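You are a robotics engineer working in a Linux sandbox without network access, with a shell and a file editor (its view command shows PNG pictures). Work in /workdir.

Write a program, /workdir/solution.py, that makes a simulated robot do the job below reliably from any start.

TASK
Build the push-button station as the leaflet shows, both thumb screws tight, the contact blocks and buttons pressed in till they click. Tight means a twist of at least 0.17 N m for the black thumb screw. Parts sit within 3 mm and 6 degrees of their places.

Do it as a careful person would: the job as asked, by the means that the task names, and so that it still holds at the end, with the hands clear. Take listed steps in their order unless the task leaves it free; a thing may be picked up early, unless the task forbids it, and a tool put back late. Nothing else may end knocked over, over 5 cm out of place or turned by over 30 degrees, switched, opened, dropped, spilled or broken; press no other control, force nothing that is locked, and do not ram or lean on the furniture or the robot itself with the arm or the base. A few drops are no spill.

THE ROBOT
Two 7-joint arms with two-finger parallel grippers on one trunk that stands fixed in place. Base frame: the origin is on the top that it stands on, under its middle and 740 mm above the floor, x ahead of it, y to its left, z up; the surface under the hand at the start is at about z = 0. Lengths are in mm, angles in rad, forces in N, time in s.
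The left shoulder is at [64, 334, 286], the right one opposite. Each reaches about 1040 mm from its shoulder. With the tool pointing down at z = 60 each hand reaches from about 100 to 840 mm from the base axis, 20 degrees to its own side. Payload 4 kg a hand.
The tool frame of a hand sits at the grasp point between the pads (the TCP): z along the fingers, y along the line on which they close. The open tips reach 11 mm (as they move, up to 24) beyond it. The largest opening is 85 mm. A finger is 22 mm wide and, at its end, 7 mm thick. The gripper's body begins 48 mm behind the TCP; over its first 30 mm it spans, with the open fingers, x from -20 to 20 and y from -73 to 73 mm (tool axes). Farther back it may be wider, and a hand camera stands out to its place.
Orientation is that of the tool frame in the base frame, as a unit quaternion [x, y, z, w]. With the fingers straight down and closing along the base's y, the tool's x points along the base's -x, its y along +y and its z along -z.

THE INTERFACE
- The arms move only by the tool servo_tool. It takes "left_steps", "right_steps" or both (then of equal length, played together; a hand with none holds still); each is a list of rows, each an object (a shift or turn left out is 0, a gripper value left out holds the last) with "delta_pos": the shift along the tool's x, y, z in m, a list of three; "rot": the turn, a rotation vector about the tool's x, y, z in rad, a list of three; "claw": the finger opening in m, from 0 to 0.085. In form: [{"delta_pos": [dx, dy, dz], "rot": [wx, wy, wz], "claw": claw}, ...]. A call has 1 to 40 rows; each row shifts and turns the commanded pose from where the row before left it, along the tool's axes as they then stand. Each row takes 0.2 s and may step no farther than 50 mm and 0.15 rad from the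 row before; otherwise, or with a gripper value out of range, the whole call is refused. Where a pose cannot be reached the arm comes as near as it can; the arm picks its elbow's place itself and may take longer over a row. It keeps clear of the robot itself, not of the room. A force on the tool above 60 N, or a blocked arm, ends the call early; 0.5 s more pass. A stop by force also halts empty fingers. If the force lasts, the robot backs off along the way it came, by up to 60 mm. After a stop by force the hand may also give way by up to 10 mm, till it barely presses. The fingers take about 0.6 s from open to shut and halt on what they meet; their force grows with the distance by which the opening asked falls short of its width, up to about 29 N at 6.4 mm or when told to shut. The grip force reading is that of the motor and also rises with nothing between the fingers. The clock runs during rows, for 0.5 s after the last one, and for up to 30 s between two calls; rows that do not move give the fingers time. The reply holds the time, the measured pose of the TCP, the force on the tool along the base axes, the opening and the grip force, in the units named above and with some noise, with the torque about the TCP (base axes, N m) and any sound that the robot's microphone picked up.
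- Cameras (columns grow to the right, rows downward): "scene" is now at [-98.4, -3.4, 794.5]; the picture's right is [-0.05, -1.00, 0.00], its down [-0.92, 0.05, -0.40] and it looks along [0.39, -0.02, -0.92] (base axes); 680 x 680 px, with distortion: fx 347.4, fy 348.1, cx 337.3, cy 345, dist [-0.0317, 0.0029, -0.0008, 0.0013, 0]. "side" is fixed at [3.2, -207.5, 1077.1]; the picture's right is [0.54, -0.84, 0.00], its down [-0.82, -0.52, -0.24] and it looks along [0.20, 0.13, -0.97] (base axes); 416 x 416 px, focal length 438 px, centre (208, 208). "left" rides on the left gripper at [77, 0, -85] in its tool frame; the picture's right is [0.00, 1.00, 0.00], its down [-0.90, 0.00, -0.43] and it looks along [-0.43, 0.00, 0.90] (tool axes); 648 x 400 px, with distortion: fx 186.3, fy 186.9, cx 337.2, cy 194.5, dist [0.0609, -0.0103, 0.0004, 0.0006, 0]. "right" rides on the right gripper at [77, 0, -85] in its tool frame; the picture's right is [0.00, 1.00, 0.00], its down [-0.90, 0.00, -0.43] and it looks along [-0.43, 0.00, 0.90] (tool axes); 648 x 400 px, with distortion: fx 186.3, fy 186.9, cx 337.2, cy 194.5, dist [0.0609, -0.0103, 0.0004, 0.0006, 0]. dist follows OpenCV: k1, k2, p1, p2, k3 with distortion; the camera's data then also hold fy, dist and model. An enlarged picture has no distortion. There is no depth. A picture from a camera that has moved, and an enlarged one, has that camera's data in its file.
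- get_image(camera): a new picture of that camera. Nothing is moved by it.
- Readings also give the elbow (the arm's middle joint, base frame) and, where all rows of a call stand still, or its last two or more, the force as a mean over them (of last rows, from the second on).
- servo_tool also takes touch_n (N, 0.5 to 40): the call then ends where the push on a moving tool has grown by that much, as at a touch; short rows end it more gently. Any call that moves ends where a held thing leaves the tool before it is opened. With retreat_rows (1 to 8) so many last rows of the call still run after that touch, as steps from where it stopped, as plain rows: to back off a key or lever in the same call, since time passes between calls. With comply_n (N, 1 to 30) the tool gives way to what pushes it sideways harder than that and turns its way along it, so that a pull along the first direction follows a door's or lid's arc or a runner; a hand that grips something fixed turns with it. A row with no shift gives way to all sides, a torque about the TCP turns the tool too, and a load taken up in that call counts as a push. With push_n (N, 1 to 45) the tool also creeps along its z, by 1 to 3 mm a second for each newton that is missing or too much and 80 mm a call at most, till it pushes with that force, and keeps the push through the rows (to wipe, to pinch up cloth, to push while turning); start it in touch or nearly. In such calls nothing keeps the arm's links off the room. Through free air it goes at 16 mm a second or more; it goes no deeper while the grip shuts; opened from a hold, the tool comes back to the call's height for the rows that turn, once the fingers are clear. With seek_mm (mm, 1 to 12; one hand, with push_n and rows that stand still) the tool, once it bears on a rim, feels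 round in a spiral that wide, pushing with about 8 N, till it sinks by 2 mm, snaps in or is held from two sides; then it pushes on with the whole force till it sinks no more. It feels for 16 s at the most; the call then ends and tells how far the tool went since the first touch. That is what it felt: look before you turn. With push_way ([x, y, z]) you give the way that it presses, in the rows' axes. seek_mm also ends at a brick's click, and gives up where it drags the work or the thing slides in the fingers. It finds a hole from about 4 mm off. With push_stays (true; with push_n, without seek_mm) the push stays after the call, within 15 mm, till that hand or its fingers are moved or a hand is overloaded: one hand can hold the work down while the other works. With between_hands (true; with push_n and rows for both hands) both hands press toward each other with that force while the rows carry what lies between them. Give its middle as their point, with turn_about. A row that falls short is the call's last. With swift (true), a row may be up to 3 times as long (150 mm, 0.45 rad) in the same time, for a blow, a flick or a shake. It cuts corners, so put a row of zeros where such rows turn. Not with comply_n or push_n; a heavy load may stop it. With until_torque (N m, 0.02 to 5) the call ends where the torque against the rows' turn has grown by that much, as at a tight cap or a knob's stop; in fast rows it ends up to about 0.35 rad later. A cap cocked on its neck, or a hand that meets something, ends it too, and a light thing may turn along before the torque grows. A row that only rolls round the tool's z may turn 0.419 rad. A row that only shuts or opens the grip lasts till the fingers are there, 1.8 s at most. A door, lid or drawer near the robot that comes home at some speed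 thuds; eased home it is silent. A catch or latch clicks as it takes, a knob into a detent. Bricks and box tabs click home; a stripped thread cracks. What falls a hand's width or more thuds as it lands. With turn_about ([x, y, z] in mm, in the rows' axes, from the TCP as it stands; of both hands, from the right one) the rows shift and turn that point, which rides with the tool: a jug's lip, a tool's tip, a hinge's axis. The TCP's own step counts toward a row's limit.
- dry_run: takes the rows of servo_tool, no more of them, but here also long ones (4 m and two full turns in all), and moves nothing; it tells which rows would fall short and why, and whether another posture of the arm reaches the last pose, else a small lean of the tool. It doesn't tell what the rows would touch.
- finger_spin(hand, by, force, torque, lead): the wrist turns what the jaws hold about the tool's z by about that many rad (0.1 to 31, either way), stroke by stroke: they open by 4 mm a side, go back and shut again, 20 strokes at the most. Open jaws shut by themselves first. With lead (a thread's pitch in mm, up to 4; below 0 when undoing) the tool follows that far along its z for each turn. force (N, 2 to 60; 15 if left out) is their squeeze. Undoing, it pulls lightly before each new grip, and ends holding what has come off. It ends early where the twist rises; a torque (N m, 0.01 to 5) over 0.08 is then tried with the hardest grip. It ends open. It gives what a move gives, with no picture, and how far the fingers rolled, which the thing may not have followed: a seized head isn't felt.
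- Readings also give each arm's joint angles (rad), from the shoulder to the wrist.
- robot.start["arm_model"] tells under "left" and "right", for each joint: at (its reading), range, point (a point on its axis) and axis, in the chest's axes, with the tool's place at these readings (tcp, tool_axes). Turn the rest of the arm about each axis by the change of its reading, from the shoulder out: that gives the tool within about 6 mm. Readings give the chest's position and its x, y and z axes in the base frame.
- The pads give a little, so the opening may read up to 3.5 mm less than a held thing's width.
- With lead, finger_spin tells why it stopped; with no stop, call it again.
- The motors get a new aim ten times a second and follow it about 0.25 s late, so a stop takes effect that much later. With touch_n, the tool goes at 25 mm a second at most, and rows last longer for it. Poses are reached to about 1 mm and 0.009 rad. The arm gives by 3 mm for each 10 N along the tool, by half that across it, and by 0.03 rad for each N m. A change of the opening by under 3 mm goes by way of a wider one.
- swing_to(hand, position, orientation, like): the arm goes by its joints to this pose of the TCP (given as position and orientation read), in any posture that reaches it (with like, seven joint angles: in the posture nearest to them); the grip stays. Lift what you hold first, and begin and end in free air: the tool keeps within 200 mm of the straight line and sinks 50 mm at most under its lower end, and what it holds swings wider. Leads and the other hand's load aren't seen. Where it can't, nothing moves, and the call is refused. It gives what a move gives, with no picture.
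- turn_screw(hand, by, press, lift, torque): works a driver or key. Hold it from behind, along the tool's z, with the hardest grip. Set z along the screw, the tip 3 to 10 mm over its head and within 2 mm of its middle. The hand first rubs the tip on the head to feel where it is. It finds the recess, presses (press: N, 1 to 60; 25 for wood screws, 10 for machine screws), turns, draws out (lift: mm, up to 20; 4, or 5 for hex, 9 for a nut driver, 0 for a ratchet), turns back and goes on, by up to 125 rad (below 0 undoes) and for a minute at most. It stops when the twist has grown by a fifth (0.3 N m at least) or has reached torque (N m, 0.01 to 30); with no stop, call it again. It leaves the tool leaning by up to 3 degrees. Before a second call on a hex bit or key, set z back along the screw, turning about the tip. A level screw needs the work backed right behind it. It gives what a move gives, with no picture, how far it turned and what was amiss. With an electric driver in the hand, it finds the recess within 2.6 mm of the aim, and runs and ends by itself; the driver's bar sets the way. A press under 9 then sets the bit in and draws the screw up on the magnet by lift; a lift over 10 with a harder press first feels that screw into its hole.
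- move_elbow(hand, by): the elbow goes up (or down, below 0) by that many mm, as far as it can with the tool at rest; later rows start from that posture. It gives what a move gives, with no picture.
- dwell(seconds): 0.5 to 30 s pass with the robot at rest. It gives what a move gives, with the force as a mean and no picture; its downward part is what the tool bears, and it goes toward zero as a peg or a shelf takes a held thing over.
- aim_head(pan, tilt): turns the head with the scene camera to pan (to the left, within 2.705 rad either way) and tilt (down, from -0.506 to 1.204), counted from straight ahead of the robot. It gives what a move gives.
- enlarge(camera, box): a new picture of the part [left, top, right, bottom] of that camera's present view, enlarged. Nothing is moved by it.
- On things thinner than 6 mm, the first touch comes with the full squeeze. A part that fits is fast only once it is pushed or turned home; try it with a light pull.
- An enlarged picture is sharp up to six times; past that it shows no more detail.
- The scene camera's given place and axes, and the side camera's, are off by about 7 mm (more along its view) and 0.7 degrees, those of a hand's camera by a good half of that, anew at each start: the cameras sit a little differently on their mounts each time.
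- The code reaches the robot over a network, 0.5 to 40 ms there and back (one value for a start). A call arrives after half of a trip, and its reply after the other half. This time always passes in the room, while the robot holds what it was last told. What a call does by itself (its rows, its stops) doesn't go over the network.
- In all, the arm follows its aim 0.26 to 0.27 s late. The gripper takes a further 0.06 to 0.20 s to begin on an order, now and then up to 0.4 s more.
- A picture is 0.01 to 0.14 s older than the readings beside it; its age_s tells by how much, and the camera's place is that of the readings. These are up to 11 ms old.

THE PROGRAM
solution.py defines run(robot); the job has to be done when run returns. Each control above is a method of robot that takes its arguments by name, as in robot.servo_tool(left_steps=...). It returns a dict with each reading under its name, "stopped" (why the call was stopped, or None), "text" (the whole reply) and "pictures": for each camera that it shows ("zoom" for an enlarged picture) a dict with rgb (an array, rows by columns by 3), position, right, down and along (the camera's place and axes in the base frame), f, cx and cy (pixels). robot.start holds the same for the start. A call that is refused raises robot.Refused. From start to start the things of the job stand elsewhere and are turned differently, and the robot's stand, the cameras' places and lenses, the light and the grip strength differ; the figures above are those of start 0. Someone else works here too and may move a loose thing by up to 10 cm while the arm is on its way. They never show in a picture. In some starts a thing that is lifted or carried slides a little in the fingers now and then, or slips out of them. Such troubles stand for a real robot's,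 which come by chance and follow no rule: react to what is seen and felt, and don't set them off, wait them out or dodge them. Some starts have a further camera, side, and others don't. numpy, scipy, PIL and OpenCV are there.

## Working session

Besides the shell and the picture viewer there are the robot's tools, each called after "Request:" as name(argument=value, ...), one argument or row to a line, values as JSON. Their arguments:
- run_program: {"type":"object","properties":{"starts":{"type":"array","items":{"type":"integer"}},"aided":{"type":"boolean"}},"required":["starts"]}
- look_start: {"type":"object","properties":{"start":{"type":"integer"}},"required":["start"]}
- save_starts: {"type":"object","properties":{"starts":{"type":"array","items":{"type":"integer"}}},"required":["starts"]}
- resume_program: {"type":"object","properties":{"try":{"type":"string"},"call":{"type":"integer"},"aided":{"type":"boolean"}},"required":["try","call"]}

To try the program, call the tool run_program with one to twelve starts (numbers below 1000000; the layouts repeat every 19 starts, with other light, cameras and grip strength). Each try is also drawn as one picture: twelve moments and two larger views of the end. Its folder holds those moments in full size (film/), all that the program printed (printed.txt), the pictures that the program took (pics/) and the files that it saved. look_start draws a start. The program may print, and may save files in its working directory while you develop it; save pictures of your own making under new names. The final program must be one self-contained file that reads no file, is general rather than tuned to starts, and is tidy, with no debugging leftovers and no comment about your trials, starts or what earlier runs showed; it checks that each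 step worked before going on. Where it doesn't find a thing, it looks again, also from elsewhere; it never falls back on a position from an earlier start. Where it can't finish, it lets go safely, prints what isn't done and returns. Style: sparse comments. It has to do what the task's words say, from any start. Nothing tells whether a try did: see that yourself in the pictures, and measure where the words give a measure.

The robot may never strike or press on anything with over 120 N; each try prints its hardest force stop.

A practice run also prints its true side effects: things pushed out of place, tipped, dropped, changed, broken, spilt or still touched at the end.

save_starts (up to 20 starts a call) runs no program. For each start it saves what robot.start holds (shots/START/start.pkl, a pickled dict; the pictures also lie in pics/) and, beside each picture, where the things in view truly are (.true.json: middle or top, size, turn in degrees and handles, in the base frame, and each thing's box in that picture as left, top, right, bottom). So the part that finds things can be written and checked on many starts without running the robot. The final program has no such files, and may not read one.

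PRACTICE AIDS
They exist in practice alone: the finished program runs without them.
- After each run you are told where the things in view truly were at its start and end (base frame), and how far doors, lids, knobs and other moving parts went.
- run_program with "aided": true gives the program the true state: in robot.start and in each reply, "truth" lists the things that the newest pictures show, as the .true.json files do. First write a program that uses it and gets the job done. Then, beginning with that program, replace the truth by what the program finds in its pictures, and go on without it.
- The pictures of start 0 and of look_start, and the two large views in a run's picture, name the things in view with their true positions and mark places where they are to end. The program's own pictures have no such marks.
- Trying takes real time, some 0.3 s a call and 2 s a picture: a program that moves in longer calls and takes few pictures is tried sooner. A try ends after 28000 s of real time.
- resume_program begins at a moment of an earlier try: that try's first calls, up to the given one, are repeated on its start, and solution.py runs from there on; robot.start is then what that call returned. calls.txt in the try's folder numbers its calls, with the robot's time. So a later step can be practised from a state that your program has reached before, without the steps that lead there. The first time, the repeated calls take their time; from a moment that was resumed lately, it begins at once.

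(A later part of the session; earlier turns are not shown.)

```bash
cd /workdir && cat src/40_arm.py
```

```text
# ---------------------------------------------------------------- arms

class Trouble(Exception):
    pass


class NoWay(Trouble):
    pass


def tip_length(width):
    return np.sqrt(57.15 ** 2 - (width / 2 - 5.5) ** 2) - 32.8


@cache
def hand_boxes(width):
    """Low and high corners of the boxes that make up a hand; the first four are its fingers."""
    half, tip = width / 2, tip_length(width)
    side = [(11, half, half + 7.5, tip - 38, tip), (9, half + 7.5, half + 14.5, tip - 42, tip - 8),
            (15, half - 1, half + 35, tip - 62, tip - 39), (20, 0, max(half + 35, 66), -100, min(tip - 60, -48))]
    boxes = [([-x, min(s * a, s * b), low], [x, max(s * a, s * b), high]) for x, a, b, low, high in side for s in (-1, 1)]
    boxes += [([-38, -38, -150], [38, 38, -100]), ([-57, -18, -122], [-31, 18, -83]), ([38, -14, -128], [101, 14, -82]),
              ([0, -46, -200], [77, 46, -146])]
    return np.array(boxes, float)


CORNERS = np.array(list(product((0, 1), repeat=3)))
SIDES = np.array([[1, 0], [0, -1], [-1, 0], [0, 1]])


@cache
def hand_points(width):
    """Points all through the fingers and the front of the gripper."""
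    return np.concatenate([list(product(*(np.linspace(a, b, int((b - a) / step) + 2) for a, b in zip(low, high))))
                           for (low, high), step in zip(hand_boxes(width), (4,) * 4 + (9,) * 4)])


def box_distances(boxes, points):
    """For each box, how far the nearest of the points (3 x N) is; zero if one lies inside."""
    middles, halves = np.float32(boxes.mean(1).T[..., None]), np.float32((boxes[:, 1] - boxes[:, 0]).T[..., None] / 2)
    squares = sum(np.maximum(np.abs(axis - middle) - half, 0) ** 2 for axis, middle, half in zip(points, middles, halves))
    return np.sqrt(squares.min(1, initial=1e6))


class Chain:
    """An arm's kinematics, from the robot's own model."""

    def __init__(self, start, hand):
        model, chest = start["arm_model"][hand], pose(start["chest position"], np.transpose(start["chest axes"]))
        self.limits = np.array(model["range"])
        self.points = apply(chest, model["point"] + [model["tcp"]])
        self.axes = unit(np.array(model["axis"]) @ chest[:3, :3].T)
        self.tool = chest[:3, :3] @ np.transpose(model["tool_axes"])
        self.points, self.axes, tool = self.forward(-np.array(model["at"]))
        self.tool = tool[:3, :3]

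    def forward(self, joints):
        turns = np.array(list(accumulate((cv2.Rodrigues(v)[0] for v in self.axes * np.asarray(joints)[:, None]), np.dot)))
        links = (turns @ (self.points[1:] - self.points[:-1])[..., None])[..., 0]
        points = np.concatenate([self.points[:1], links]).cumsum(0)
        return points, (turns @ self.axes[..., None])[..., 0], pose(points[7], turns[6] @ self.tool)

    def solve(self, T, swivel=0.0, near=None):
        """Joint angles for this pose with the third one given, or None."""
        if near is None:
            upper, lower, hand = (np.linalg.norm(self.points[a] - self.points[a + 2]) for a in (1, 3, 5))
            wrist = T[:3, 3] - hand * T[:3, 2] - self.points[1]
            span = np.linalg.norm(wrist)
            bend = np.arccos(np.clip((span ** 2 - upper ** 2 - lower ** 2) / (2 * upper * lower), -1, 1))
            if not 0.25 < bend < self.limits[3, 1] + 0.03:
                return None
            side, ahead = lower * np.sin(bend) * np.sin(swivel), lower * np.sin(bend) * np.cos(swivel)
            flat = np.sqrt(max(wrist[0] ** 2 + wrist[1] ** 2 - side ** 2, 1))
            heading = np.arctan2(wrist[1], wrist[0]) - np.arctan2(side * self.axes[2, 2], flat)
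            pitch = np.arctan2(flat, wrist[2]) - np.arctan2(ahead, upper + lower * np.cos(bend))
            joints = np.array([heading * self.axes[0, 2], pitch, swivel, bend, 0, 0, 0])
            M = self.tool @ self.forward(joints)[2][:3, :3].T @ T[:3, :3] @ self.tool.T
            joints[4:] = (np.arctan2(M[1, 2], M[0, 2]) * self.axes[4, 2], np.arccos(np.clip(M[2, 2], -1, 1)),
                          np.arctan2(M[2, 1], -M[2, 0]) * self.axes[6, 2])
        else:
            joints = np.array(near, float)
        free = [0, 1, 3, 4, 5, 6]
        for _ in range(15):
            points, axes, tool = self.forward(joints)
            error = np.r_[T[:3, 3] - points[7], 300 * rotvec(T @ inv(tool))]
            if np.abs(error).max() < 0.5:
                if near is None:
                    joints = (joints + np.pi) % (2 * np.pi) - np.pi
                return joints if self.slack(joints).min() > 0.04 else None
            J = np.c_[np.cross(axes, points[7] - points[:7]), 300 * axes].T[:, free]
            joints[free] += np.clip(np.linalg.solve(J.T @ J + 30 * np.eye(6), J.T @ error), -0.4, 0.4)
        return None

    def slack(self, joints):
        return np.minimum(joints - self.limits[:, 0], self.limits[:, 1] - joints)

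    def strain(self, joints):
        """How awkward a posture is: near its limits the arm shifts its elbow by itself."""
        return np.maximum(0, np.array([0.6, 0.5, 0.5, 0.15, 0.6, 0.25, 0.9]) - self.slack(joints)) @ [2, 2, 2, 8, 2, 4, 2] \
            + 0.6 * abs(joints[2]) + 3 * max(0, 0.3 - abs(joints[5]))

    @lru_cache(8)
    def balls(self, joints):
        """Centres and radii of balls that cover the arm from above its shoulder on; the last one is the hand."""
        p, _, tool = self.forward(joints)
        centres = [p[a] + np.arange(first, count + 1)[:, None] / count * (p[b] - p[a])
                   for a, b, first, count in ((1, 3, 2, 9), (3, 5, 1, 7), (5, 6, 1, 3))]
        return np.concatenate(centres + [apply(tool, [[10, 0, -70]])]), np.r_[np.full(17, 52.0), 68, 105]


def robot_points(chains):
    """Points on the trunk and on the columns that carry the shoulders."""
    rings = [lifted(circle(57), z) for z in range(0, 50, 6)]
    rings += [lifted(walk(rectangle(210, 56, -27), 4)[0], z) for z in range(72, 112, 6)]
    rings += [lifted(circle(26, -10 - 0.15 * (z - 100), sides=16), z) for z in range(100, 800, 12)]
    rings += [np.array([-80, 0, 810]) + 75 * sphere_points(150)]
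    columns = {hand: np.concatenate([lifted(circle(48 if z < 170 else 56, *chain.points[0, :2]), z) for z in range(0, 340, 7)])
               for hand, chain in chains.items()}
    return np.concatenate(rings), columns


class Cloud:
    def __init__(self, points):
        self.points, self.columns = points, np.float32(points.T).copy()
        self.tree = cKDTree(points[np.unique(np.round(points / 5), axis=0, return_index=True)[1]])

    def distances(self, points, limit):
        """Roughly how far these points are from the cloud, or infinity beyond the limit."""
        return self.tree.query(points, eps=0.02, distance_upper_bound=limit)[0]

    def within(self, T, low, high):
        """The points (3 x N) inside a box in the frame T."""
        x, y, z = local = np.float32(T[:3, :3].T) @ self.columns - np.float32(T[:3, 3] @ T[:3, :3])[:, None]
        return local[:, (x > low[0]) & (x < high[0]) & (y > low[1]) & (y < high[1]) & (z > low[2]) & (z < high[2])]


class Room:
    """What the arms must keep clear of."""

    def __init__(self, chains):
        self.things, self.chains, self.barred = [], chains, []
        self.table = np.c_[SIDES, [3000] * 4]
        self.trunk, self.columns = robot_points(chains)

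    def cloud(self, without=()):
        points = [apply(thing.T, thing.shape.hull) for thing in self.things if thing not in without and not thing.held]
        return Cloud(np.concatenate(points + [self.trunk, *self.columns.values()]))

    def bars(self, hand, T):
        """Whether the robot has said that this hand can't get to a pose like T."""
        return any(hand == who and (apart(T, barred) < np.array([15, 0.2])).all() for who, barred in self.barred)

    def on_table(self, points, sides=4):
        """How far inside the table's far, right, near and left edges the points lie."""
        return (self.table[:sides, 2] - points[:, :2] @ self.table[:sides, :2].T).min(1)

    def off_walls(self, points):
        return self.on_table(points, 2)

    def hand_room(self, cloud, T, width, reach=30.0):
        """Free space round the fingers and round the rest of the hand, up to the reach."""
        boxes = hand_boxes(round(width))
        corners = apply(T, boxes[:, CORNERS, [0, 1, 2]].reshape(-1, 3))
        gaps = np.minimum(corners[:, 2], self.off_walls(corners) - 15).reshape(-1, 8).min(1)
        points = cloud.within(T, (-57 - reach, -78 - reach, -200 - reach), (101 + reach, 78 + reach, 25 + reach))
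        gaps[8:] = np.minimum(gaps[8:], box_distances(boxes[8:], points[:, points[2] < reach - 82]))
        points = points[:, np.abs(points[0]) < 20 + reach]
        points[1] = np.abs(points[1])
        gaps[:8] = np.minimum(gaps[:8], box_distances(boxes[1:8:2], points).repeat(2))
        return min(gaps[:4].min(), reach), min(gaps[4:].min(), reach)

    def arm_room(self, cloud, hand, joints, other_joints):
        centres, radii = self.chains[hand].balls(tuple(joints))
        others, other_radii = self.chains[other(hand)].balls(tuple(other_joints))
        spans = np.linalg.norm(centres[:, None] - others, axis=2) - radii[:, None] - other_radii
        centres, radii = centres[:-1], radii[:-1]
        return min((cloud.distances(centres[2:], 100) - radii[2:]).min(), spans.min(),
                   (np.minimum(self.off_walls(centres) - 20, centres[:, 2]) - radii).min())


def other(hand):
    return HANDS[hand == "left"]


def row(start, end):
    step = inv(start) @ end
    return {"delta_pos": (step[:3, 3] / 1000).tolist(), "rot": rotvec(step).tolist()}


# A part in a hand, the grasp that was meant, and the part's pose in the tool frame.
Load = namedtuple("Load", "thing grasp grip")


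class Body:
    """The robot's moves, with the commanded poses and the last readings."""

    def __init__(self, robot):
        self.robot, self.reply = robot, robot.start
        self.chains = {hand: Chain(robot.start, hand) for hand in HANDS}
        self.room = Room(self.chains)
        self.aim = {hand: self.tool(hand) for hand in HANDS}
        self.load = dict.fromkeys(HANDS)
        self.sounds = ""

    def tool(self, hand):
        return pose(self.reply[f"{hand}_position"], Rotation.from_quat(self.reply[f"{hand}_orientation"]).as_matrix())

    def joints(self, hand):
        return np.array(self.reply[f"{hand}_joint angles"])

    def width(self, hand):
        return self.reply[f"{hand}_width"]

    def force(self, hand):
        return np.array(self.reply.get(f"{hand}_mean force") or self.reply[f"{hand}_ft_force"])

    def solids(self, without=None):
        """Convex solids, each as points on it, that cover the robot, leaving out one arm."""
        solids = [self.room.trunk[self.room.trunk[:, 2] < 112], self.room.trunk[abs(self.room.trunk[:, 2] - 350) < 250]]
        for hand in HANDS:
            points, _, tool = self.chains[hand].forward(self.joints(hand))
            solids.append(self.room.columns[hand][::5])
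            if hand != without:
                solids += [np.r_[a + 58 * SIGHTS[::3], b + 58 * SIGHTS[::3]] for a, b in zip(points[:6], points[1:7])]
                solids.append(apply(tool, hand_boxes(round(self.width(hand)))[:, CORNERS, [0, 1, 2]].reshape(-1, 3)))
        return solids

    def note(self, reply):
        self.reply = reply
        self.sounds += " ".join(line for line in reply["text"].splitlines() if "sound" in line or "heard" in line)
        return reply["stopped"]

    def servo(self, hand, rows, **options):
        return self.note(self.robot.servo_tool(**{f"{hand}_steps": rows}, **options))

    def rest(self, hand, rows=1):
        self.servo(hand, [{}] * rows)

    def open(self, hand, width):
        self.servo(hand, [{"claw": float(np.clip(width, 0, 85)) / 1000}] * 2)

    def glide(self, hand, T, step=30.0, touch=None):
        """Go straight to T. With touch, say whether something stopped the hand; else a stop is trouble."""
        start = self.aim[hand]
        length, angle = apart(start, T)
        count = int(np.ceil(max(length / step, angle / min(0.12, step / 150), 1)))
        way = [between(start, T, i / count) for i in range(count + 1)]
        rows = [row(a, b) for a, b in zip(way, way[1:])] + ([] if touch else [{}])
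        for i in range(0, len(rows), 40):
            stopped = self.servo(hand, rows[i:i + 40], **({"touch_n": touch} if touch else {}))
            if stopped:
                self.aim[hand] = self.tool(hand)
                if touch and "row's line" in stopped:
                    done = (self.tool(hand) - start)[:3, 3] @ (T - start)[:3, 3] / max(length, 1e-6) ** 2
                    self.aim[hand] = between(start, T, np.clip(done, 0, 1))
                    return True
                raise Trouble(f"the {hand} hand was stopped: {stopped}")
        self.aim[hand] = T
        if apart(self.tool(hand), T)[0] > (3 if "out of reach" in self.reply["text"] else 12):
            self.aim[hand] = self.tool(hand)
            self.room.barred.append((hand, T))
            raise Trouble(f"the {hand} hand fell short")
        return False

    def can_reach(self, reach, rise=50):
        """Ask the robot whether the hand can close in from where it is, and rise again."""
        way = [self.aim[reach.hand], reach.hover, reach.T @ shift(z=1.5), shift(z=rise) @ reach.T]
        if "fall short" in self.robot.dry_run(**{f"{reach.hand}_steps": list(map(row, way, way[1:]))})["text"]:
            self.room.barred.append((reach.hand, reach.T))
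        return not self.room.bars(reach.hand, reach.T)

    def trim(self, hand, T, within=0.3):
        """Take out the small error with which the arm has come to T."""
        for leeway in (1, 1, 1, 1, 1.2, 1.3, 1.4, 1.5, 1.7, 2, 2.3, 2.6):
            length, angle = apart(self.tool(hand), T)
            if length > 6:
                self.aim[hand] = self.tool(hand)
                raise Trouble(f"the {hand} hand isn't where it should be")
            if np.linalg.norm((self.tool(hand) - T)[:3, 3] * [1, 1, 0.6]) < leeway * within and angle < leeway * 0.012:
                break
            if self.servo(hand, [row(self.tool(hand), between(self.tool(hand), T, 0.8)), {}]):
                self.aim[hand] = self.tool(hand)
                raise Trouble(f"the {hand} hand was stopped")
        self.aim[hand] = T

    def push(self, hand, force, rows, **options):
        """Press straight down."""
        self.servo(hand, [{}] * rows, push_n=force, push_way=(-self.tool(hand)[2, :3]).tolist(), **options)
        self.aim[hand] = self.tool(hand)

    def press(self, hand, force, rows=8):
        """Push till the force is there or something snaps."""
        for _ in range(4):
            self.push(hand, force, rows)
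            if self.force(hand)[2] > 0.5 * force or "snap" in self.sounds:
                break

    def ease(self, hand):
        for _ in range(3):
            if self.force(hand)[2] < 3:
                break
            self.push(hand, 1, 7)

    def carried(self, hand):
        """The part in this hand, with its pose brought up to date."""
        load = self.load[hand]
        load.thing.T = self.tool(hand) @ load.grip
        return load.thing

    def posture(self, cloud, hand, poses, margin=12.0):
        """The easiest posture in which the arm passes through these poses: (strain, joints at each) or None."""
        chain, best = self.chains[hand], None
        for swivel in (0.0, 0.45, -0.45, 0.9, -0.9):
            if best and best[0] < 0.6 * abs(swivel) + 0.2:
                break
            found = []
            for T in poses:
                joints = chain.solve(T, swivel, found[-1] if found else None)
                if joints is None or self.room.arm_room(cloud, hand, joints, self.parked(other(hand))) < margin:
                    break
                found.append(joints)
            else:
                strain = max(map(chain.strain, found))
                if not best or strain < best[0]:
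                    best = strain, found
        return best

    def parked(self, hand):
        heading = 0.5 if hand == "left" else 0.0
        return np.array([heading * self.chains[hand].axes[0, 2], -0.3, 0, 1.3, 0, 1.3, 0])

    def free_space(self, cloud, hand, joints):
        tool = self.chains[hand].forward(joints)[2]
        gaps = [*self.room.hand_room(cloud, tool, self.width(hand)),
                self.room.arm_room(cloud, hand, joints, self.joints(other(hand))) + 10]
        if self.load[hand]:
            thing, _, grip = self.load[hand]
            points = apply(tool @ grip, thing.shape.hull[::7])
            gaps += [cloud.distances(points, 40).min() - 3, points[:, 2].min()]
        return min(gaps)

    def way_room(self, cloud, hand, stops):
        """The least free space on a way through these postures."""
        least = np.inf
        for start, end in zip(stops, stops[1:]):
            for part in np.linspace(0, 1, int(np.abs(end - start).max() / 0.04) + 3)[1:]:
                least = min(least, self.free_space(cloud, hand, start + part * (end - start)))
                if least <= 0:
                    return least
        return least

    def ways(self, cloud, hand, start, end):
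        """Ways between two postures, the simplest first."""
        chain = self.chains[hand]

        def moved(joints, offset):
            found = chain.solve(shift(*offset) @ chain.forward(joints)[2], near=joints)
            return joints if found is None else found

        def freer(joints):
            options = [moved(joints, offset) for offset in (*lifted(circle(110, sides=8), 40), *lifted(circle(60, sides=8), 0))]
            return max(options, key=lambda option: self.free_space(cloud, hand, option) + 3 * self.way_room(cloud, hand, [joints, option]))

        def tucked(joints):
            return np.array([joints[0], -0.1, 0, 2.0, 0, 1.2, joints[6]])

        def vias(a, b):
            yield []
            yield [moved((a + b) / 2, (0, 0, 80))]
            a_high, b_high = moved(a, (0, 0, 90)), moved(b, (0, 0, 90))
            yield from ([a_high], [b_high], [a_high, b_high], [moved(a, (0, 0, 200)), moved(b, (0, 0, 200))],
                        [a_high, tucked(a), tucked(b), b_high], [a_high, self.parked(hand), b_high])

        yield from ([start, *via, end] for via in vias(start, end))
        a, b = freer(start), freer(end)
        yield from ([start, a, *via, b, end] for via in vias(a, b))

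    def swing(self, hand, joints, T=None, splits=3):
        chain, start = self.chains[hand], self.joints(hand)
        T = chain.forward(joints)[2] if T is None else T
        try:
            stopped = self.note(self.robot.swing_to(hand=hand, position=T[:3, 3].tolist(), like=joints.tolist(),
                                                    orientation=Rotation.from_matrix(T[:3, :3]).as_quat().tolist()))
        except self.robot.Refused as refusal:
            if not splits:
                raise NoWay(f"the {hand} arm can't get there: {refusal}")
            self.swing(hand, (start + joints) / 2, splits=splits - 1)
            return self.swing(hand, joints, T, splits - 1)
        self.aim[hand] = self.tool(hand) if stopped else T
        if stopped:
            raise Trouble(f"the {hand} arm was stopped: {stopped}")

    def travel(self, hand, joints, T=None):
        """Swing to a posture, by way of others where the direct way is tight."""
        start, cloud = self.joints(hand), self.room.cloud()
        enough = min(22, *(max(self.free_space(cloud, hand, end) - 1, 3) for end in (start, joints)))
        best, best_room = None, 0
        for way in self.ways(cloud, hand, start, joints):
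            room = self.way_room(cloud, hand, way)
            if room > best_room + 2:
                best, best_room = way, room
            if best_room >= enough:
                break
        if not best:
            raise NoWay(f"there is no free way for the {hand} arm")
        for stop in best[1:-1]:
            if np.abs(stop - self.joints(hand)).max() > 0.05:
                self.swing(hand, stop)
        self.swing(hand, joints, T)

    def park(self, hand):
        if np.abs(self.joints(hand) - self.parked(hand)).max() > 0.3:
            self.travel(hand, self.parked(hand))

    def bring(self, reach, alone=True):
        """Take a hand to where it begins to close in; say whether it got there."""
        if alone:
            self.park(other(reach.hand))
        try:
            self.travel(reach.hand, reach.joints, reach.hover)
        except NoWay:
            self.room.barred.append((reach.hand, reach.T))
            return False
        return True
```

```bash
cd /workdir && cat src/42_plans.py
```

```text
# ---------------------------------------------------------------- planning

# Where parts are pinched: middle, turn of the closing line, width, how far the tips pass the middle, demerit.
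BEZEL = [((0, 0, 25.6), 0, 30, 3.5, 0), ((0, 0, 25.6), 0, 30, -1, 0.3), ((0, 0, 11), 0, 22, 6, 0.3), ((0, 0, 11), 0, 22, 2.5, 0.6)]
PINCHES = {
    "block": [((0, 0, 22), 90, 21.9, 5, 0), ((0, 0, 22), 90, 21.9, 1.5, 0.5), ((0, 0, 18), 0, 33.9, 5, 0.3),
              ((0, 0, 18), 0, 33.9, 1, 0.6)],
    "cover": [((x, 0, 8), 0, 57.8, 2.8, abs(x) / 40) for x in (0, -22, 22, -44, 44, -64, 64, -82, 82)],
    "screw": [((0, 0, 26), 0, 22.5, 5, 0), ((0, 0, 26), 0, 22.5, 2.5, 0.5)],
    "plate": [*(((x, 17.5, 7.5), 0, 11.8, 1.5, abs(x) / 20) for x in (0, -9, 9)),
              ((0, 14, 6), 90, 35.8, 3, 0.8), ((0, 3, 4), 90, 35.8, 1.5, 1.2), ((0, -9, 4), 90, 35.8, 1.5, 1.5),
              ((0, -13, 2.5), 90, 35.8, 1, 1.6), ((0, 0, 3), 0, 46.8, 1.5, 1.6)],
    "button": BEZEL, "red button": [((0, 0, 41), 0, 34.8, 6, 0), *BEZEL]}
# How far a hand may lean while it puts a part in its place, and the tilts at which it may lay a part aside.
LEANS = {"block": 16, "cover": 16, "screw": 61, "plate": 16, "button": 46}
LIES = {"block": (0, 90, -90, 180, -180), "cover": (0, 180, -180), "screw": (66, -66, 180, -180), "plate": (0, 180, -180),
        "button": (0, 82, -82, 180, -180)}
STEEPEST = np.radians(66)
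HOVER = 80.0

# A hand's way to the pose T: the pose from which it closes in, the posture there, and the opening.
Reach = namedtuple("Reach", "cost hand T hover joints opening")
# What follows the grasp, its purpose, is "fit", "pass" (to the other hand) or "aside".
Plan = namedtuple("Plan", "cost thing grasp reach purpose")
Exchange = namedtuple("Exchange", "cost giver taker grasp")


def cheapest(options):
    return min((option for option in options if option), key=lambda option: option.cost, default=None)


def lean_of(T):
    return np.pi - tilt_of(T)


def spins(shape):
    count = shape.symmetry or 24
    return [turn(z=2 * np.pi * i / count) for i in range(count)]


class Grasp:
    """A hand's pose T in a part's frame: from above, turned by yaw and leaning about its closing line."""

    def __init__(self, shape, yaw, lean, middle, width, depth, demerit):
        self.shape, self.yaw, self.lean, self.width, self.demerit = shape, yaw, lean, width, demerit
        self.T = shift(*middle) @ turn(z=yaw) @ turn(y=lean) @ DOWN @ shift(z=depth - tip_length(width))

    @cached_property
    def fits(self):
        return box_distances(hand_boxes(round(self.width + 2)), apply(inv(self.T), self.shape.hull).T).min() > 0.3


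@cache
def grasps(kind):
    """On flat parts, a leaning hand stays back so that the fingers' corners go no deeper."""
    shape, sort = SHAPES[kind], kind.split()[-1]
    leans = np.radians([*range(-180, 180, 15), -7.5, 7.5, -22.5, 22.5])
    return [Grasp(shape, np.radians(yaw + spin), lean, middle, width,
                  depth - (sort in ("plate", "cover") and abs(np.sin(lean)) < 0.55) * 11 * abs(np.tan(lean)), demerit)
            for middle, yaw, width, depth, demerit in PINCHES.get(kind) or PINCHES[sort]
            for spin in range(0, 360, 180 if shape.symmetry else 15) for lean in leans
            if width > 20 or abs(lean) < 0.2]


def cramped(gap, ample):
    return ample ** 0.5 * max(0, 1 - gap / ample) ** 2


def good_enough(options):
    """The first option that costs next to nothing, else the cheapest."""
    best = None
    for option in options:
        best = cheapest([best, option])
        if best and best.cost < 0.1:
            break
    return best


class Planner:
    """Plans for the room as it stands now; the part to be moved, and any that are ignored, are no obstacles."""

    def __init__(self, body, thing=None, ignored=()):
        self.body, self.room, self.thing = body, body.room, thing
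        self.cloud, self.known = self.room.cloud([thing, *ignored]), {}

    def remembered(self, function, T, *arguments):
        key = (function.__name__, np.round(T[:3] * [50, 50, 50, 1]).astype(int).tobytes(), *arguments)
            self.known[key] = function(T, *arguments)

    def clearance(self, T, width, placing):
        """The cost of the tightness round a hand that takes or leaves a part at T, and the best opening; or None."""
        least, ample = (0.2, 2.5) if placing else (1.0, 6)
        gaps = np.array(self.room.hand_room(self.cloud, T, width))
        for way in (T @ shift(z=-HOVER), shift(z=30) @ T, shift(z=70) @ T):
            if gaps[0] < least or gaps[1] < 3:
                return None
            gaps = np.minimum(gaps, self.room.hand_room(self.cloud, way, width + 4))
        options = []
        for spare in (12, 8, 4) if placing else (22, 14, 9, 6):
            fingers, body = np.minimum(gaps, self.room.hand_room(self.cloud, T, width + spare))
            if fingers >= least and body >= 3:
                options.append((cramped(min(fingers, spare / 2), ample) + cramped(body, 14), width + spare))
                if fingers >= min(spare / 2, ample):
                    break
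        return min(options, default=None)

    def reach(self, T, hand, width, placing=False):
        room = self.remembered(self.clearance, T, width, placing)
        if not room or self.room.bars(hand, T):
            return None
        back, above = T @ shift(z=-HOVER), shift(z=max(65, 135 - T[2, 3]) if placing else 70) @ T
        poses = [above, T, back] if placing else [back, T, above]
        found = self.body.posture(self.cloud, hand, poses, 6)
        return found and Reach(room[0] + found[0], hand, T, poses[0], found[1][0], room[1])

    def berth(self, hand, grasp, grip, goal):
        """The best way for a hand to bring the part to its goal."""
        if lean_of(goal @ inv(grip)) > np.radians(LEANS[self.thing.sort] + 4):
            return None
        poses = sorted((goal @ spin @ inv(grip) for spin in spins(self.thing.shape)),
                       key=lambda T: -np.trace(T[:3, :3].T @ self.body.aim[hand][:3, :3]))
        return good_enough(self.remembered(self.reach, T, hand, grasp.width, True) for T in poses)

    @cached_property
    def spots(self):
        """Free places on the table and the boards, the best first."""
        grid = lifted(np.array(list(product(range(150, 561, 25), range(-425, 426, 25)))), 0.0)
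        radius = self.thing.shape.radius
        for board in (thing for thing in self.room.things if thing.sort == "board"):
            inside = (board.shape.corners[:, :2].max(0) - np.abs(apply(inv(board.T), grid)[:, :2])).min(1)
            grid[inside > 0, 2] = np.where(inside[inside > 0] > radius + 15, BOARD_TOP, np.nan)
        grid = grid[(grid[:, 2] >= 0) & (self.room.on_table(grid) > 100)]
        free = np.zeros(len(grid))
        for level in (0, BOARD_TOP):
            points = self.cloud.points[(self.cloud.points[:, 2] > level + 2) & (self.cloud.points[:, 2] < 200)]
            free[grid[:, 2] == level] = cKDTree(points[:, :2]).query(grid[grid[:, 2] == level, :2])[0]
        merit = np.minimum(free, radius + 85) - np.linalg.norm(grid - [320, 0, 0], axis=1) / 12
        merit[(free < radius + 25) | (np.linalg.norm(grid - self.thing.middle, axis=1) < 50)] = -np.inf
        found = []
        while len(found) < 6 and np.isfinite(merit.max()):
            found.append(grid[merit.argmax()])
            merit[np.linalg.norm(grid - found[-1], axis=1) < 70] = -np.inf
        return found

    def lies(self, grasp):
        """The tilts at which a part in this grasp can be laid down, the most upright first."""
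        return [lie for lie in np.radians(LIES[self.thing.sort]) if abs(lie + grasp.lean) < STEEPEST]

    def siding(self, hand, grasp, grip):
        """The best way for a hand to lay the part aside, as upright as it can."""
        shape = self.thing.shape
        for lie in self.lies(grasp):
            rest = turn(y=lie) @ turn(z=-grasp.yaw) @ shift(*-shape.middle)
            rest[2, 3] -= apply(rest, shape.corners)[:, 2].min()
            best = good_enough(islice(filter(None, (
                self.remembered(self.reach, shift(*spot) @ turn(z=heading) @ rest @ inv(grip), hand, grasp.width, True)
                for spot in self.spots for heading in np.arange(8) * np.pi / 4)), 10))
            if best:
                return best._replace(cost=best.cost + 4 * (abs(lie) - abs(self.lies(grasp)[0])))

    def vacant(self, reach, grasp, grip):
        """Whether the place at which a part was to be laid aside is still free."""
        points = apply(reach.T @ grip, self.thing.shape.hull[::5])
        others = self.cloud.points[self.cloud.points[:, 2] > points[:, 2].min() + 2]
        return self.clearance(reach.T, grasp.width, True) and cKDTree(others).query(points)[0].min() > 8

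    def takers(self, grasp, grip):
        """Grasps from the part's top that keep clear of the hand which holds it, the best first."""
        giver, options = apply(inv(grip), hand_points(round(grasp.width + 8))), []
        for taker in grasps(self.thing.kind):
            if abs(taker.lean) < 0.3 and taker.fits:
                boxes = hand_boxes(round(taker.width + 12))
                gap = min(box_distances(boxes, apply(inv(taker.T @ shift(z=z)), giver).T).min() for z in (0, -20))
                if gap > 5:
                    options.append((taker.demerit + 3 * abs(taker.lean) + cramped(gap, 20) / 2, taker))
        return sorted(options, key=lambda option: option[0])[:6]

    def exchange(self, hand, grasp, grip):
        """The best way to pass the part to the other hand in mid-air, with the two hands facing each other."""
        def meeting(demerit, taker, spot, roll):
            across = unit(inv(grip)[:3, 2] - taker.T[:3, 2]) * (1 if hand == "right" else -1)
            ahead = unit(np.cross(across, taker.T[:3, 0]))
            part = shift(*spot) @ turn(y=roll) @ inv(pose(self.thing.shape.middle, np.c_[ahead, across, np.cross(ahead, across)]))
            if self.cloud.distances(apply(part, self.thing.shape.hull[::7]), 40).min() < 30:
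                return None
            reaches = []
            for who, T in ((hand, part @ inv(grip)), (other(hand), part @ taker.T)):
                poses = [T, T @ shift(z=-HOVER)][::1 if who == hand else -1]
                found = (min(min(self.room.hand_room(self.cloud, stop, 85)) for stop in poses) > 20
                         and not self.room.bars(who, T) and self.body.posture(self.cloud, who, poses))
                if not found:
                    return None
                reaches.append(Reach(found[0], who, T, poses[0], found[1][0], taker.width + 12))
            return Exchange(demerit + sum(reach.cost for reach in reaches) + (spot[2] - 170) / 100, *reaches, taker)

        spots = [(x, y, z) for z in (170, 220, 280) for x, y in ((380, 0), (330, 0), (380, 80), (380, -80))]
        options = (meeting(*taker, spot, roll) for taker in self.takers(grasp, grip) for spot in spots for roll in np.arange(8) * np.pi / 4)
        return cheapest(islice(filter(None, options), 8))

    def plan(self, purpose, goal=None):
        """The best way to take the part for this purpose."""
        def effort(grasp):
            T = self.thing.T @ grasp.T
            if lean_of(T) > STEEPEST or abs(T[2, 1]) > 0.55:
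                return np.inf
            if purpose == "fit":
                onward = 2.5 * abs(grasp.lean) + 0.6 * (grasp.lean != 0) if abs(np.degrees(grasp.lean)) < LEANS[self.thing.sort] else np.inf
            elif purpose == "pass":
                onward = 4 + 2.5 * (np.pi - abs(grasp.lean)) if abs(grasp.lean) > 2 else np.inf
            else:
                onward = min((4 * abs(lie) + (lie + grasp.lean) ** 2 for lie in self.lies(grasp)), default=np.inf)
            slant = 1.5 * lean_of(T) ** 2 + abs(T[2, 1]) * (self.thing.shape.symmetry == 0)
            return grasp.demerit + slant + onward

        def detour(hand, grasp):
            length, angle = apart(self.body.aim[hand], self.thing.T @ grasp.T @ shift(z=-HOVER))
            return 0.4 * min(1, length / 60 + angle / 0.5) + angle / 20 + length / 2000

        sequel = {"fit": partial(self.berth, goal=goal), "pass": self.exchange, "aside": self.siding}[purpose]
        options = [(base + detour(hand, grasp), hand, grasp) for grasp in grasps(self.thing.kind)
                   if (base := effort(grasp)) < np.inf for hand in HANDS]
        best, limit = None, np.inf
        for base, hand, grasp in sorted(options, key=lambda option: option[0]):
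            if base > limit:
                break
            T = self.thing.T @ grasp.T
            room = self.remembered(self.clearance, T, grasp.width, False) if grasp.fits else None
            reach = room and base + room[0] < (best.cost if best else np.inf) and self.reach(T, hand, grasp.width)
            if not reach or best and base + reach.cost > best.cost:
                continue
            onward = sequel(hand, grasp, inv(grasp.T))
            if onward:
                best = cheapest([best, Plan(base + reach.cost + onward.cost, self.thing, grasp, reach, purpose)])
                limit = min(limit, base + 1.5, base + reach.cost + min(onward.cost, 0.9) - 0.1)
        return best

    def lookout(self, spot, hands=HANDS, distance=120.0, heading=None):
        """A pose from which a hand's camera has the spot in sight; with a heading, turned about that way."""
        options = []
        for lean, aside in ((0, (0, 0)), (0, (0, 80)), (0, (0, -80)), (-0.5, (0, 0)), (0.5, (0, 0)), (0, (-90, 0))):
            for yaw in np.arange(12) * np.pi / 6:
                T = shift(*spot) @ turn(z=yaw) @ turn(y=lean) @ DOWN @ shift(*aside, -distance)
                sight = np.linspace(apply(T, [77, 0, -85]), spot + [0, 0, 60], 12)[:-3]
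                if min(self.room.hand_room(self.cloud, T, 85)) < 20 or self.cloud.distances(sight, 40).min() < 25:
                    continue
                askew = 0 if heading is None else 1 - np.cos(yaw - heading)
                for hand in hands:
                    found = not self.room.bars(hand, T) and self.body.posture(self.cloud, hand, [T])
                    options.append(found and Reach(found[0] + 2 * askew, hand, T, T, found[1][0], 85))
            if any(options):
                return cheapest(options)

    def sweep(self, T, width):
        """The least room round a hand that rolls through a whole turn at T."""
        return min(min(self.room.hand_room(self.cloud, T @ turn(z=angle), width)) for angle in np.arange(16) * np.pi / 8)

    def overhead(self, top, width):
        """The best way to bring a hand with this opening straight down on the part, with its tips at this height."""
        poses = [levelled(self.thing.T) @ turn(z=yaw) @ shift(z=top + tip_length(width)) @ DOWN for yaw in np.arange(12) * np.pi / 6]
        return cheapest(self.reach(T, hand, width, True) for T in poses for hand in HANDS)


def plan_for(body, parts, goal):
    """How to get on with one of these parts: take it to the goal, else turn it, else clear a neighbour away."""
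    plan = cheapest(Planner(body, part).plan("fit", goal) for part in parts)
    if not plan and parts[0].sort in ("cover", "plate"):
        plan = Planner(body, parts[0]).plan("pass")
    if not plan or plan.cost > 3 and plan.purpose == "fit":
        aside = cheapest(Planner(body, part).plan("aside") for part in parts if not (plan and part.shifted))
        plan = cheapest([plan, aside and aside._replace(cost=aside.cost + 2.2)])
    if plan:
        return plan
    for part in parts:
        neighbours = [thing for thing in body.room.things if thing.loose and thing is not part
                      and np.linalg.norm(thing.middle - part.middle) < thing.shape.radius + part.shape.radius + 70]
        for neighbour in sorted(neighbours, key=lambda thing: np.linalg.norm(thing.middle - part.middle)):
            planner = Planner(body, part, [neighbour])
            plan = (planner.plan("fit", goal) or planner.plan("aside")) and Planner(body, neighbour).plan("aside")
            if plan:
                return plan
```

```bash
cd /workdir && cat src/45_eyes.py
```

```text
# ---------------------------------------------------------------- looking

PARTS = {"green block": 2, "red block": 1, "cover": 1, "screw": 2,
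         **{f"{colour} {sort}": 1 for colour in COLOURS for sort in ("plate", "button")}}
SHOWN_AS = {"pale": ["cover"], **{colour: [kind for kind in PARTS if kind.startswith(colour)] for colour in COLOURS},
            "dark": ["screw", "green button", "blue button", "green block", "red block"]}
ON_TABLE = (6, 6, 1e-3, 1e-4, 1e-4, 0.05)


def around(spot, radius):
    return spot + radius * np.r_[np.eye(3), -np.eye(3)] * [1, 1, 0.5]


def blobs(view, mask, height, least):
    """The patches of a mask that cover at least so many square millimetres, largest first: (spot, mask)."""
    mask = cv2.morphologyEx(mask.astype(np.uint8), cv2.MORPH_OPEN, np.ones((3, 3), np.uint8))
    count, labels, stats, centres = cv2.connectedComponentsWithStats(mask)
    spots = view.ground(centres, height)
    areas = [stats[i, cv2.CC_STAT_AREA] * view.grain(spots[i]) ** 2 if i else 0 for i in range(count)]
    return [(spots[i], labels == i) for i in np.argsort(areas)[::-1][:6] if areas[i] >= least]


def nudged(T, x):
    return T @ shift(*x[:2]) @ turn(z=x[2])


class Eyes:
    """Finds things and keeps the room's list of them true."""

    def __init__(self, body):
        self.body, self.room, pictures = body, body.room, body.robot.start["pictures"]
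        self.head = camera_pose(pictures["scene"])
        self.cameras = {name: Camera(pictures[name], self.head if name == "scene" else body.tool(name))
                        for name in ("scene", *HANDS)}
        self.box = Thing("box", np.eye(4))
        self.room.things.append(self.box)

    def base(self, name):
        return self.head if name == "scene" else self.body.tool(name)

    def all(self, kind):
        return [thing for thing in self.room.things if kind in (thing.kind, thing.sort)]

    def loose(self, kind):
        return [thing for thing in self.all(kind) if thing.loose]

    def fitted(self, kind):
        return [thing for thing in self.all(kind) if thing.fitted]

    def missing(self):
        return [kind for kind, count in PARTS.items() if len(self.all(kind)) < count]

    def picture(self, name, low, high):
        picture = self.body.robot.enlarge(camera=name, box=np.round(np.r_[low, high]).astype(int).tolist())["pictures"]["zoom"]
        if name == "scene":
            self.head = camera_pose(picture)
        return picture

    def view(self, name, points, margin=0.0, wide=False):
        """An enlarged picture of these points."""
        camera = self.cameras[name]
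        local = apply(inv(self.base(name) @ camera.mount), points)
        depth = np.maximum(local[:, 2:], 30)
        pixels, pad = local[:, :2] / depth * camera.f + camera.centre, margin / depth * camera.f
        low, high = np.clip((pixels - pad).min(0), 0, camera.size), np.clip((pixels + pad).max(0), 0, camera.size)
        half = np.minimum(max(((high - low) / camera.size).max(), 1 / 6), 1) * camera.size / 2
        centre = np.clip((low + high) / 2, half, camera.size - half)
        picture = self.picture(name, centre - half, centre + half)
        blind = self.body.solids(name) if wide or name == "scene" else ()
        return View(picture, camera, self.base(name), None if name == "scene" else self.body.width(name), blind)

    def near(self, spot, reach, without=None):
        """The parts, and the box, that come this close to a spot."""
        return [thing for thing in self.room.things if thing is not without and thing.sort not in ("board", "leaflet")
                and np.linalg.norm(thing.middle - spot) < thing.shape.radius + reach]

    def hiders(self, thing):
        return self.near(thing.middle, thing.shape.radius + 60, thing)

    def levels(self, spot, reach):
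        """The lowest and the highest level on which a part that lies about this spot may rest."""
        low, high = 0, 0
        for thing in (self.box, *self.all("board")):
            inside = (thing.shape.corners[:, :2].max(0) - np.abs(apply(inv(thing.T), spot)[:2])).min()
            if inside > -reach:
                high = max(high, {"box": 76, "button board": PLATE_REST}.get(thing.kind, BOARD_TOP))
            if inside > reach and thing is not self.box:
                low = BOARD_TOP
        return low, high

    def off_table(self, view):
        rows, columns = np.mgrid[:view.size[1]:4, :view.size[0]:4]
        outside = self.room.on_table(view.ground(np.stack([columns, rows], -1), 0)) < 5
        return cv2.resize(np.uint8(outside.reshape(rows.shape)), tuple(view.size), interpolation=cv2.INTER_NEAREST) > 0

    # The table and what stands on it

    def furnish(self):
        """Find the table's edges, the leaflet and the two boards; return the box as this camera sees it."""
        view = self.view("scene", lifted(rectangle(900, 1700, 350), 0))
        paints = paint_maps(view.rgb, view.camera.table)
        top = [np.argwhere(mask)[::3, ::-1] for _, mask in blobs(view, paints["table"] > 0.7, 0, 20000)]
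        if not top:
            raise Trouble("the table can't be seen")
        top = view.ground(np.concatenate(top), 0)[:, :2]
        normals = SIDES @ turn(z=np.radians((cv2.minAreaRect(np.float32(top))[2] + 45) % 90 - 45))[:2, :2].T
        self.room.table = np.c_[normals, np.percentile(top @ normals.T, 99.7, axis=0)]

        starts = [shift(x, y) @ turn(z=yaw - np.pi / 2) @ LEAFLET_LEAN
                  for x, y, yaw in product(range(320, 640, 20), range(-400, 401, 25), np.linspace(-0.45, 0.45, 7))]
        found = [self.settle(view, "leaflet", starts, 4.0)]
        free = ~view.silhouette([found[0].corners]) & ~self.off_table(view)
        boxes = []
        for spot, _ in blobs(view, (paints["yellow"] > 0.5) & free, 30, 1500)[:2]:
            starts = [shift(spot[0] + x, spot[1] + y) @ turn(z=yaw)
                      for x, y, yaw in product((-15, 0, 15), (-15, 0, 15), np.arange(72) * np.pi / 36)]
            boxes.append(self.settle(self.view("scene", around(spot, 140)), "box", starts, 1.2))
        if not boxes:
            raise Trouble("the box can't be seen")
        free &= ~view.silhouette([strongest(boxes).corners])
        for spot, _ in blobs(view, (paints["wood"] > 0.5) & free, BOARD_TOP, 7000)[:2]:
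            starts = [shift(spot[0] + x, spot[1] + y) @ turn(z=yaw)
                      for x, y, yaw in product(range(-50, 51, 25), range(-50, 51, 25), np.arange(48) * np.pi / 24)]
            close = self.view("scene", around(spot, 210))
            found.append(strongest(self.settle(close, kind, starts, 2.0) for kind in ("contact board", "button board")))
        self.room.things = [thing for thing in self.room.things if thing.sort not in ("board", "leaflet")] + found
        return strongest(boxes)

    def settle(self, view, kind, starts, grain):
        """Find a large thing that stands flat on the table."""
        clues = Clues(view, starts[len(starts) // 2][:3, 3], grain)
        poses = search(clues, kind, starts, [6 * grain, 6 * grain, 0], [0, 0, 0.08], keep=2)
        matches = [Match(clues, kind, T, ON_TABLE) for T in poses]
        if kind != "leaflet":
            matches += [Match(clues, kind, strongest(matches).T @ turn(z=yaw), ON_TABLE) for yaw in (np.pi / 2, np.pi, -np.pi / 2)]
        return strongest(matches)

    def box_in(self, view, grain):
        """The box as a camera that isn't yet calibrated sees it, and the same turned end for end."""
        clues = Clues(view, self.box.middle, grain)
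        starts = [shift(*offset) @ self.box.T for offset in product((-14, 0, 14), (-14, 0, 14), (-6, 6))]
        T = search(clues, "box", starts, [8, 8, 5], [0.01, 0.01, 0.03], keep=1)[0]
        poses = [refine([view], self.box.shape, T @ turn(z=yaw), (8, 8, 8, 0.02, 0.02, 0.02), blur=2.5)[0] for yaw in (0, np.pi)]
        return [Match(clues, "box", T, (8, 8, 8, 0.03, 0.03, 0.03)) for T in poses]

    def calibrate(self, hand, views):
        """Find from views of the box where it stands and how the camera sits on the hand."""
        camera, points = self.cameras[hand], self.box.shape.creases[::9, :3]
        matches = max(zip(*(self.box_in(view, 1.2) for view in views)), key=lambda way: sum(match.support for match in way))
        sights = [(view.base, apply(inv(view.T) @ match.T, points)) for view, match in zip(views, matches) if match.support > 0.75]
        start = levelled(strongest(matches).T)
        start[2, 3] = 0

        def misfit(x):
            gaps = []
            for base, seen in sights:
                meant = apply(inv(base @ camera.mount @ twist(x[3:])) @ nudged(start, x), points)
                gaps.append((meant[:, :2] / meant[:, 2:] * seen[:, 2:] - seen[:, :2]).ravel())
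            return np.concatenate(gaps + [x[3:6] / 10, x[6:] * 100])

        fit = least_squares(misfit, np.zeros(9), x_scale=[1, 1, 0.01, 1, 1, 1, 0.01, 0.01, 0.01])
        if len(sights) < 3 or fit.fun.std() > 0.45:
            raise Trouble(f"the {hand} camera's views of the box don't agree")
        self.box.T, camera.mount = nudged(start, fit.x), camera.mount @ twist(fit.x[3:])

    def calibrate_scene(self):
        view = self.view("scene", around(self.box.middle, 140))
        match = self.box_in(view, 1.2)[0]
        if match.support > 0.6:
            seen, _ = refine([view], match.shape, levelled(match.T), (8, 8, 10, 0.005, 0.005, 0.02))
            view.camera.mount = inv(view.base) @ self.box.T @ inv(seen) @ view.T

    # Loose parts

    def scan(self, name, spot, radius):
        """Look over a stretch of the table: drop the loose parts that have gone from it, add those that are new."""
        view = self.view(name, around(spot, radius), wide=True)
        paints, robot = paint_maps(view.rgb, view.camera.table), view.silhouette(view.robot)
        bare, seen = np.maximum(paints["table"], paints["wood"]) * (paints["dark"] < 0.5), []
        for thing in [thing for thing in self.room.things if thing.loose]:
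            mask = view.silhouette([(thing.corners + thing.middle) / 2])
            if view.inside(view.pixels(thing.middle), 10) and mask.any() and not robot[mask].any():
                if bare[mask].mean() > 0.85:
                    self.room.things.remove(thing)
                else:
                    seen.append(thing)
        closed = robot | self.off_table(view)
        for paint, kinds in SHOWN_AS.items():
            for _ in range(8):
                known = [thing.middle + (thing.corners - thing.middle) * (1 + 6 / thing.shape.radius)
                         for thing in self.room.things if thing.sort != "board" and (thing is not self.box or paint not in COLOURS)]
                mask = (paints[paint] > 0.5) & ~closed & ~view.silhouette(known)
                news = [blob for blob in blobs(view, mask, 25, {"pale": 2000, "dark": 200}.get(paint, 110))
                        if np.linalg.norm(blob[0] - spot) < 1.6 * radius]
                if not news or paint == "dark" and not set(kinds) & set(self.missing()):
                    break
                closed |= news[0][1]
                self.adopt(name, news[0][0], kinds, seen)
        return view

    def adopt(self, name, spot, kinds, seen):
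        """Take a closer look at something new, and list it if it is a part."""
        reach = 100 if "cover" in kinds else 30
        view = self.view(name, around(spot, reach + 35), wide=True)
        for match in recognise(view, kinds, spot, self.levels(spot, reach), self.near(spot, 110)):
            unseen = [thing for thing in self.loose(match.kind) if thing not in seen]
            if match.support < 0.5 or match.score < 200:
                continue
            if match.kind not in self.missing():
                if not unseen or match.support < 0.7 or match.colour < 400:
                    continue
                self.room.things.remove(min(unseen, key=lambda thing: np.linalg.norm(thing.middle - match.middle)))
            self.room.things.append(match)
            seen.append(match)
            return

    def search_station(self, name, kind):
        """Look for a part that has fallen into the box or onto it."""
        found = []
        for x, y in product(np.linspace(-80, 80, 3 if kind == "cover" else 7), (0,)):
            spot = apply(self.box.T, [x, y, 65 if self.fitted("cover") or kind == "cover" else 30])
            view = self.view(name, around(spot, 130 if kind == "cover" else 60), wide=True)
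            lowest = BOX_TOP - 12 if self.fitted("cover") else BOX_FLOOR
            found += [match for match in recognise(view, [kind], spot, (lowest, 76), self.near(spot, 110))
                      if match.support > 0.6 and match.score > 300 and not match.miscoloured
                      and all(np.linalg.norm(match.middle - twin.middle) > 15 for twin in self.all(match.sort))]
        if found:
            self.room.things.append(strongest(found))

    def survey(self):
        for y in (0, 330, -330):
            self.scan("scene", np.array([320.0, y, 0]), 300)

    def refresh(self, hand, thing):
        """Fit a loose part anew in a close view; say whether it is there."""
        view = self.view(hand, thing.corners, 14, wide=True)
        levels = self.levels(thing.middle, thing.shape.radius + 5)
        match = recognise(view, [thing.kind], thing.middle, levels, self.hiders(thing))[0]
        if match.support < 0.5 or match.score < 200 or match.miscoloured:
            return False
        thing.T = match.T
        return True

    def study(self, hand, target):
        """Look closely at a loose part and at everything that lies next to it."""
        spot = target.middle
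        view = self.scan(hand, spot, 125)
        for board in self.all("board"):
            board.T = refine([view], board.shape, board.T, (3, 3, 1e-3, 1e-4, 1e-4, 0.01), self.near(spot, 200), 2.0)[0]
        if target in self.room.things and not self.refresh(hand, target):
            self.room.things.remove(target)
            self.scan(hand, spot, 125)
        for thing in self.near(spot, 70, target):
            if thing.loose:
                self.refresh(hand, thing)

    def confirm(self, hand, thing):
        """A last look before the grasp; say whether the part still lies as it did."""
        view = self.view(hand, thing.corners, 8)
        flat = abs(thing.T[2, 2]) > 0.9999
        spread = (1.5, 1.5, 0.2, 1e-4, 1e-4, 0.03) if flat else (1.5, 1.5, 1, 0.03, 0.03, 0.03)
        T, (support,) = refine([view], thing.shape, thing.T, spread, self.hiders(thing))
        if support < 0.45 or apart(T, thing.T)[0] > 3:
            return False
        thing.T = T
        return True

    # Parts in the hand and in the station

    def in_hand(self, hand):
        """Measure how the part sits in the fingers."""
        load = self.body.load[hand]
        view = self.view(hand, self.body.carried(hand).corners, 12)
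        view.base = np.eye(4)
        clues = Clues(view, apply(load.grip, load.thing.shape.middle), 1.0 if load.thing.sort == "cover" else 0.6)
        kept = Match(clues, load.thing.kind, load.grip, (1.0, 0.4, 0.4, 0.01, 0.02, 0.01))
        slid = strongest(Match(clues, load.thing.kind, T, (2, 0.4, 2, 0.02, 0.1, 0.02))
                         for T in search(clues, load.thing.kind, [load.grip], [5, 0.3, 5], [0.02, 0.25, 0.02], keep=2))
        best = slid if slid.support > kept.support + 0.12 and slid.score > kept.score else kept
        if best.support > 0.45:
            twisted = inv(best.T) @ load.grip
            self.body.load[hand] = load._replace(grip=best.T @ turn(z=yaw_of(twisted) * (best.shape.symmetry == 0)))
        return best.support > 0.45

    def station(self, hand, spot):
        """Fit the box, and the cover on it, anew in a close view of this spot; say whether they are there."""
        view = self.view(hand, around(spot, 60))
        things = [self.box] + self.fitted("cover")
        if self.body.load[hand]:
            self.body.carried(hand)

        def poses(x):
            box = nudged(self.box.T, x)
            return [box] + [nudged(box @ inv(self.box.T) @ cover.T, x[3:]) for cover in things[1:]]

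        x, supports = align([(view, thing.shape, self.hiders(thing)) for thing in things],
                            lambda x: [(view.T, T) for T in poses(x)], (1.5, 1.5, 0.01, 0.3, 0.3, 0.003))
        if supports[-1] < 0.6:
            return False
        found = poses(x)
        self.move_station(found[0])
        things[-1].T = found[-1]
        return True

    def find_station(self):
        """Find the box again with the head's camera after it has been moved."""
        view = self.view("scene", around(self.box.middle, 240))
        starts = [shift(x, y) @ self.box.T @ turn(z=yaw)
                  for x, y, yaw in product(range(-120, 121, 15), range(-120, 121, 15), np.linspace(-0.8, 0.8, 17))]
        rough = search(Clues(view, self.box.middle, 1.8), "box", starts, [8, 8, 0], [0, 0, 0.08], keep=3)
        view = self.view("scene", around(apply(rough[0], self.box.shape.middle), 160))
        clues, options = Clues(view, self.box.middle, 1.2), []
        for T in rough:
            riders = [Thing(thing.kind, T @ inv(self.box.T) @ thing.T) for thing in self.room.things if thing.fitted]
            options.append(Match(clues, "box", T, ON_TABLE, riders))
        if strongest(options).support > 0.5:
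            self.move_station(strongest(options).T)

    def move_station(self, T):
        for thing in self.room.things:
            if thing.fitted:
                thing.T = T @ inv(self.box.T) @ thing.T
        self.box.T = T

    def seat(self, hand, thing):
        """A part's pose in the station as a close view shows it, or None if it isn't there."""
        view = self.view(hand, thing.corners, 10)
        spread = (0.5, 0.5, 3, 0.03, 0.03, 0.02) if thing.sort in ("block", "button") else (1.5, 1.5, 0.7, 0.04, 0.04, 0.04)
        T, (support,) = refine([view], thing.shape, thing.T, spread, self.hiders(thing))
        return T if support > 0.5 else None
```

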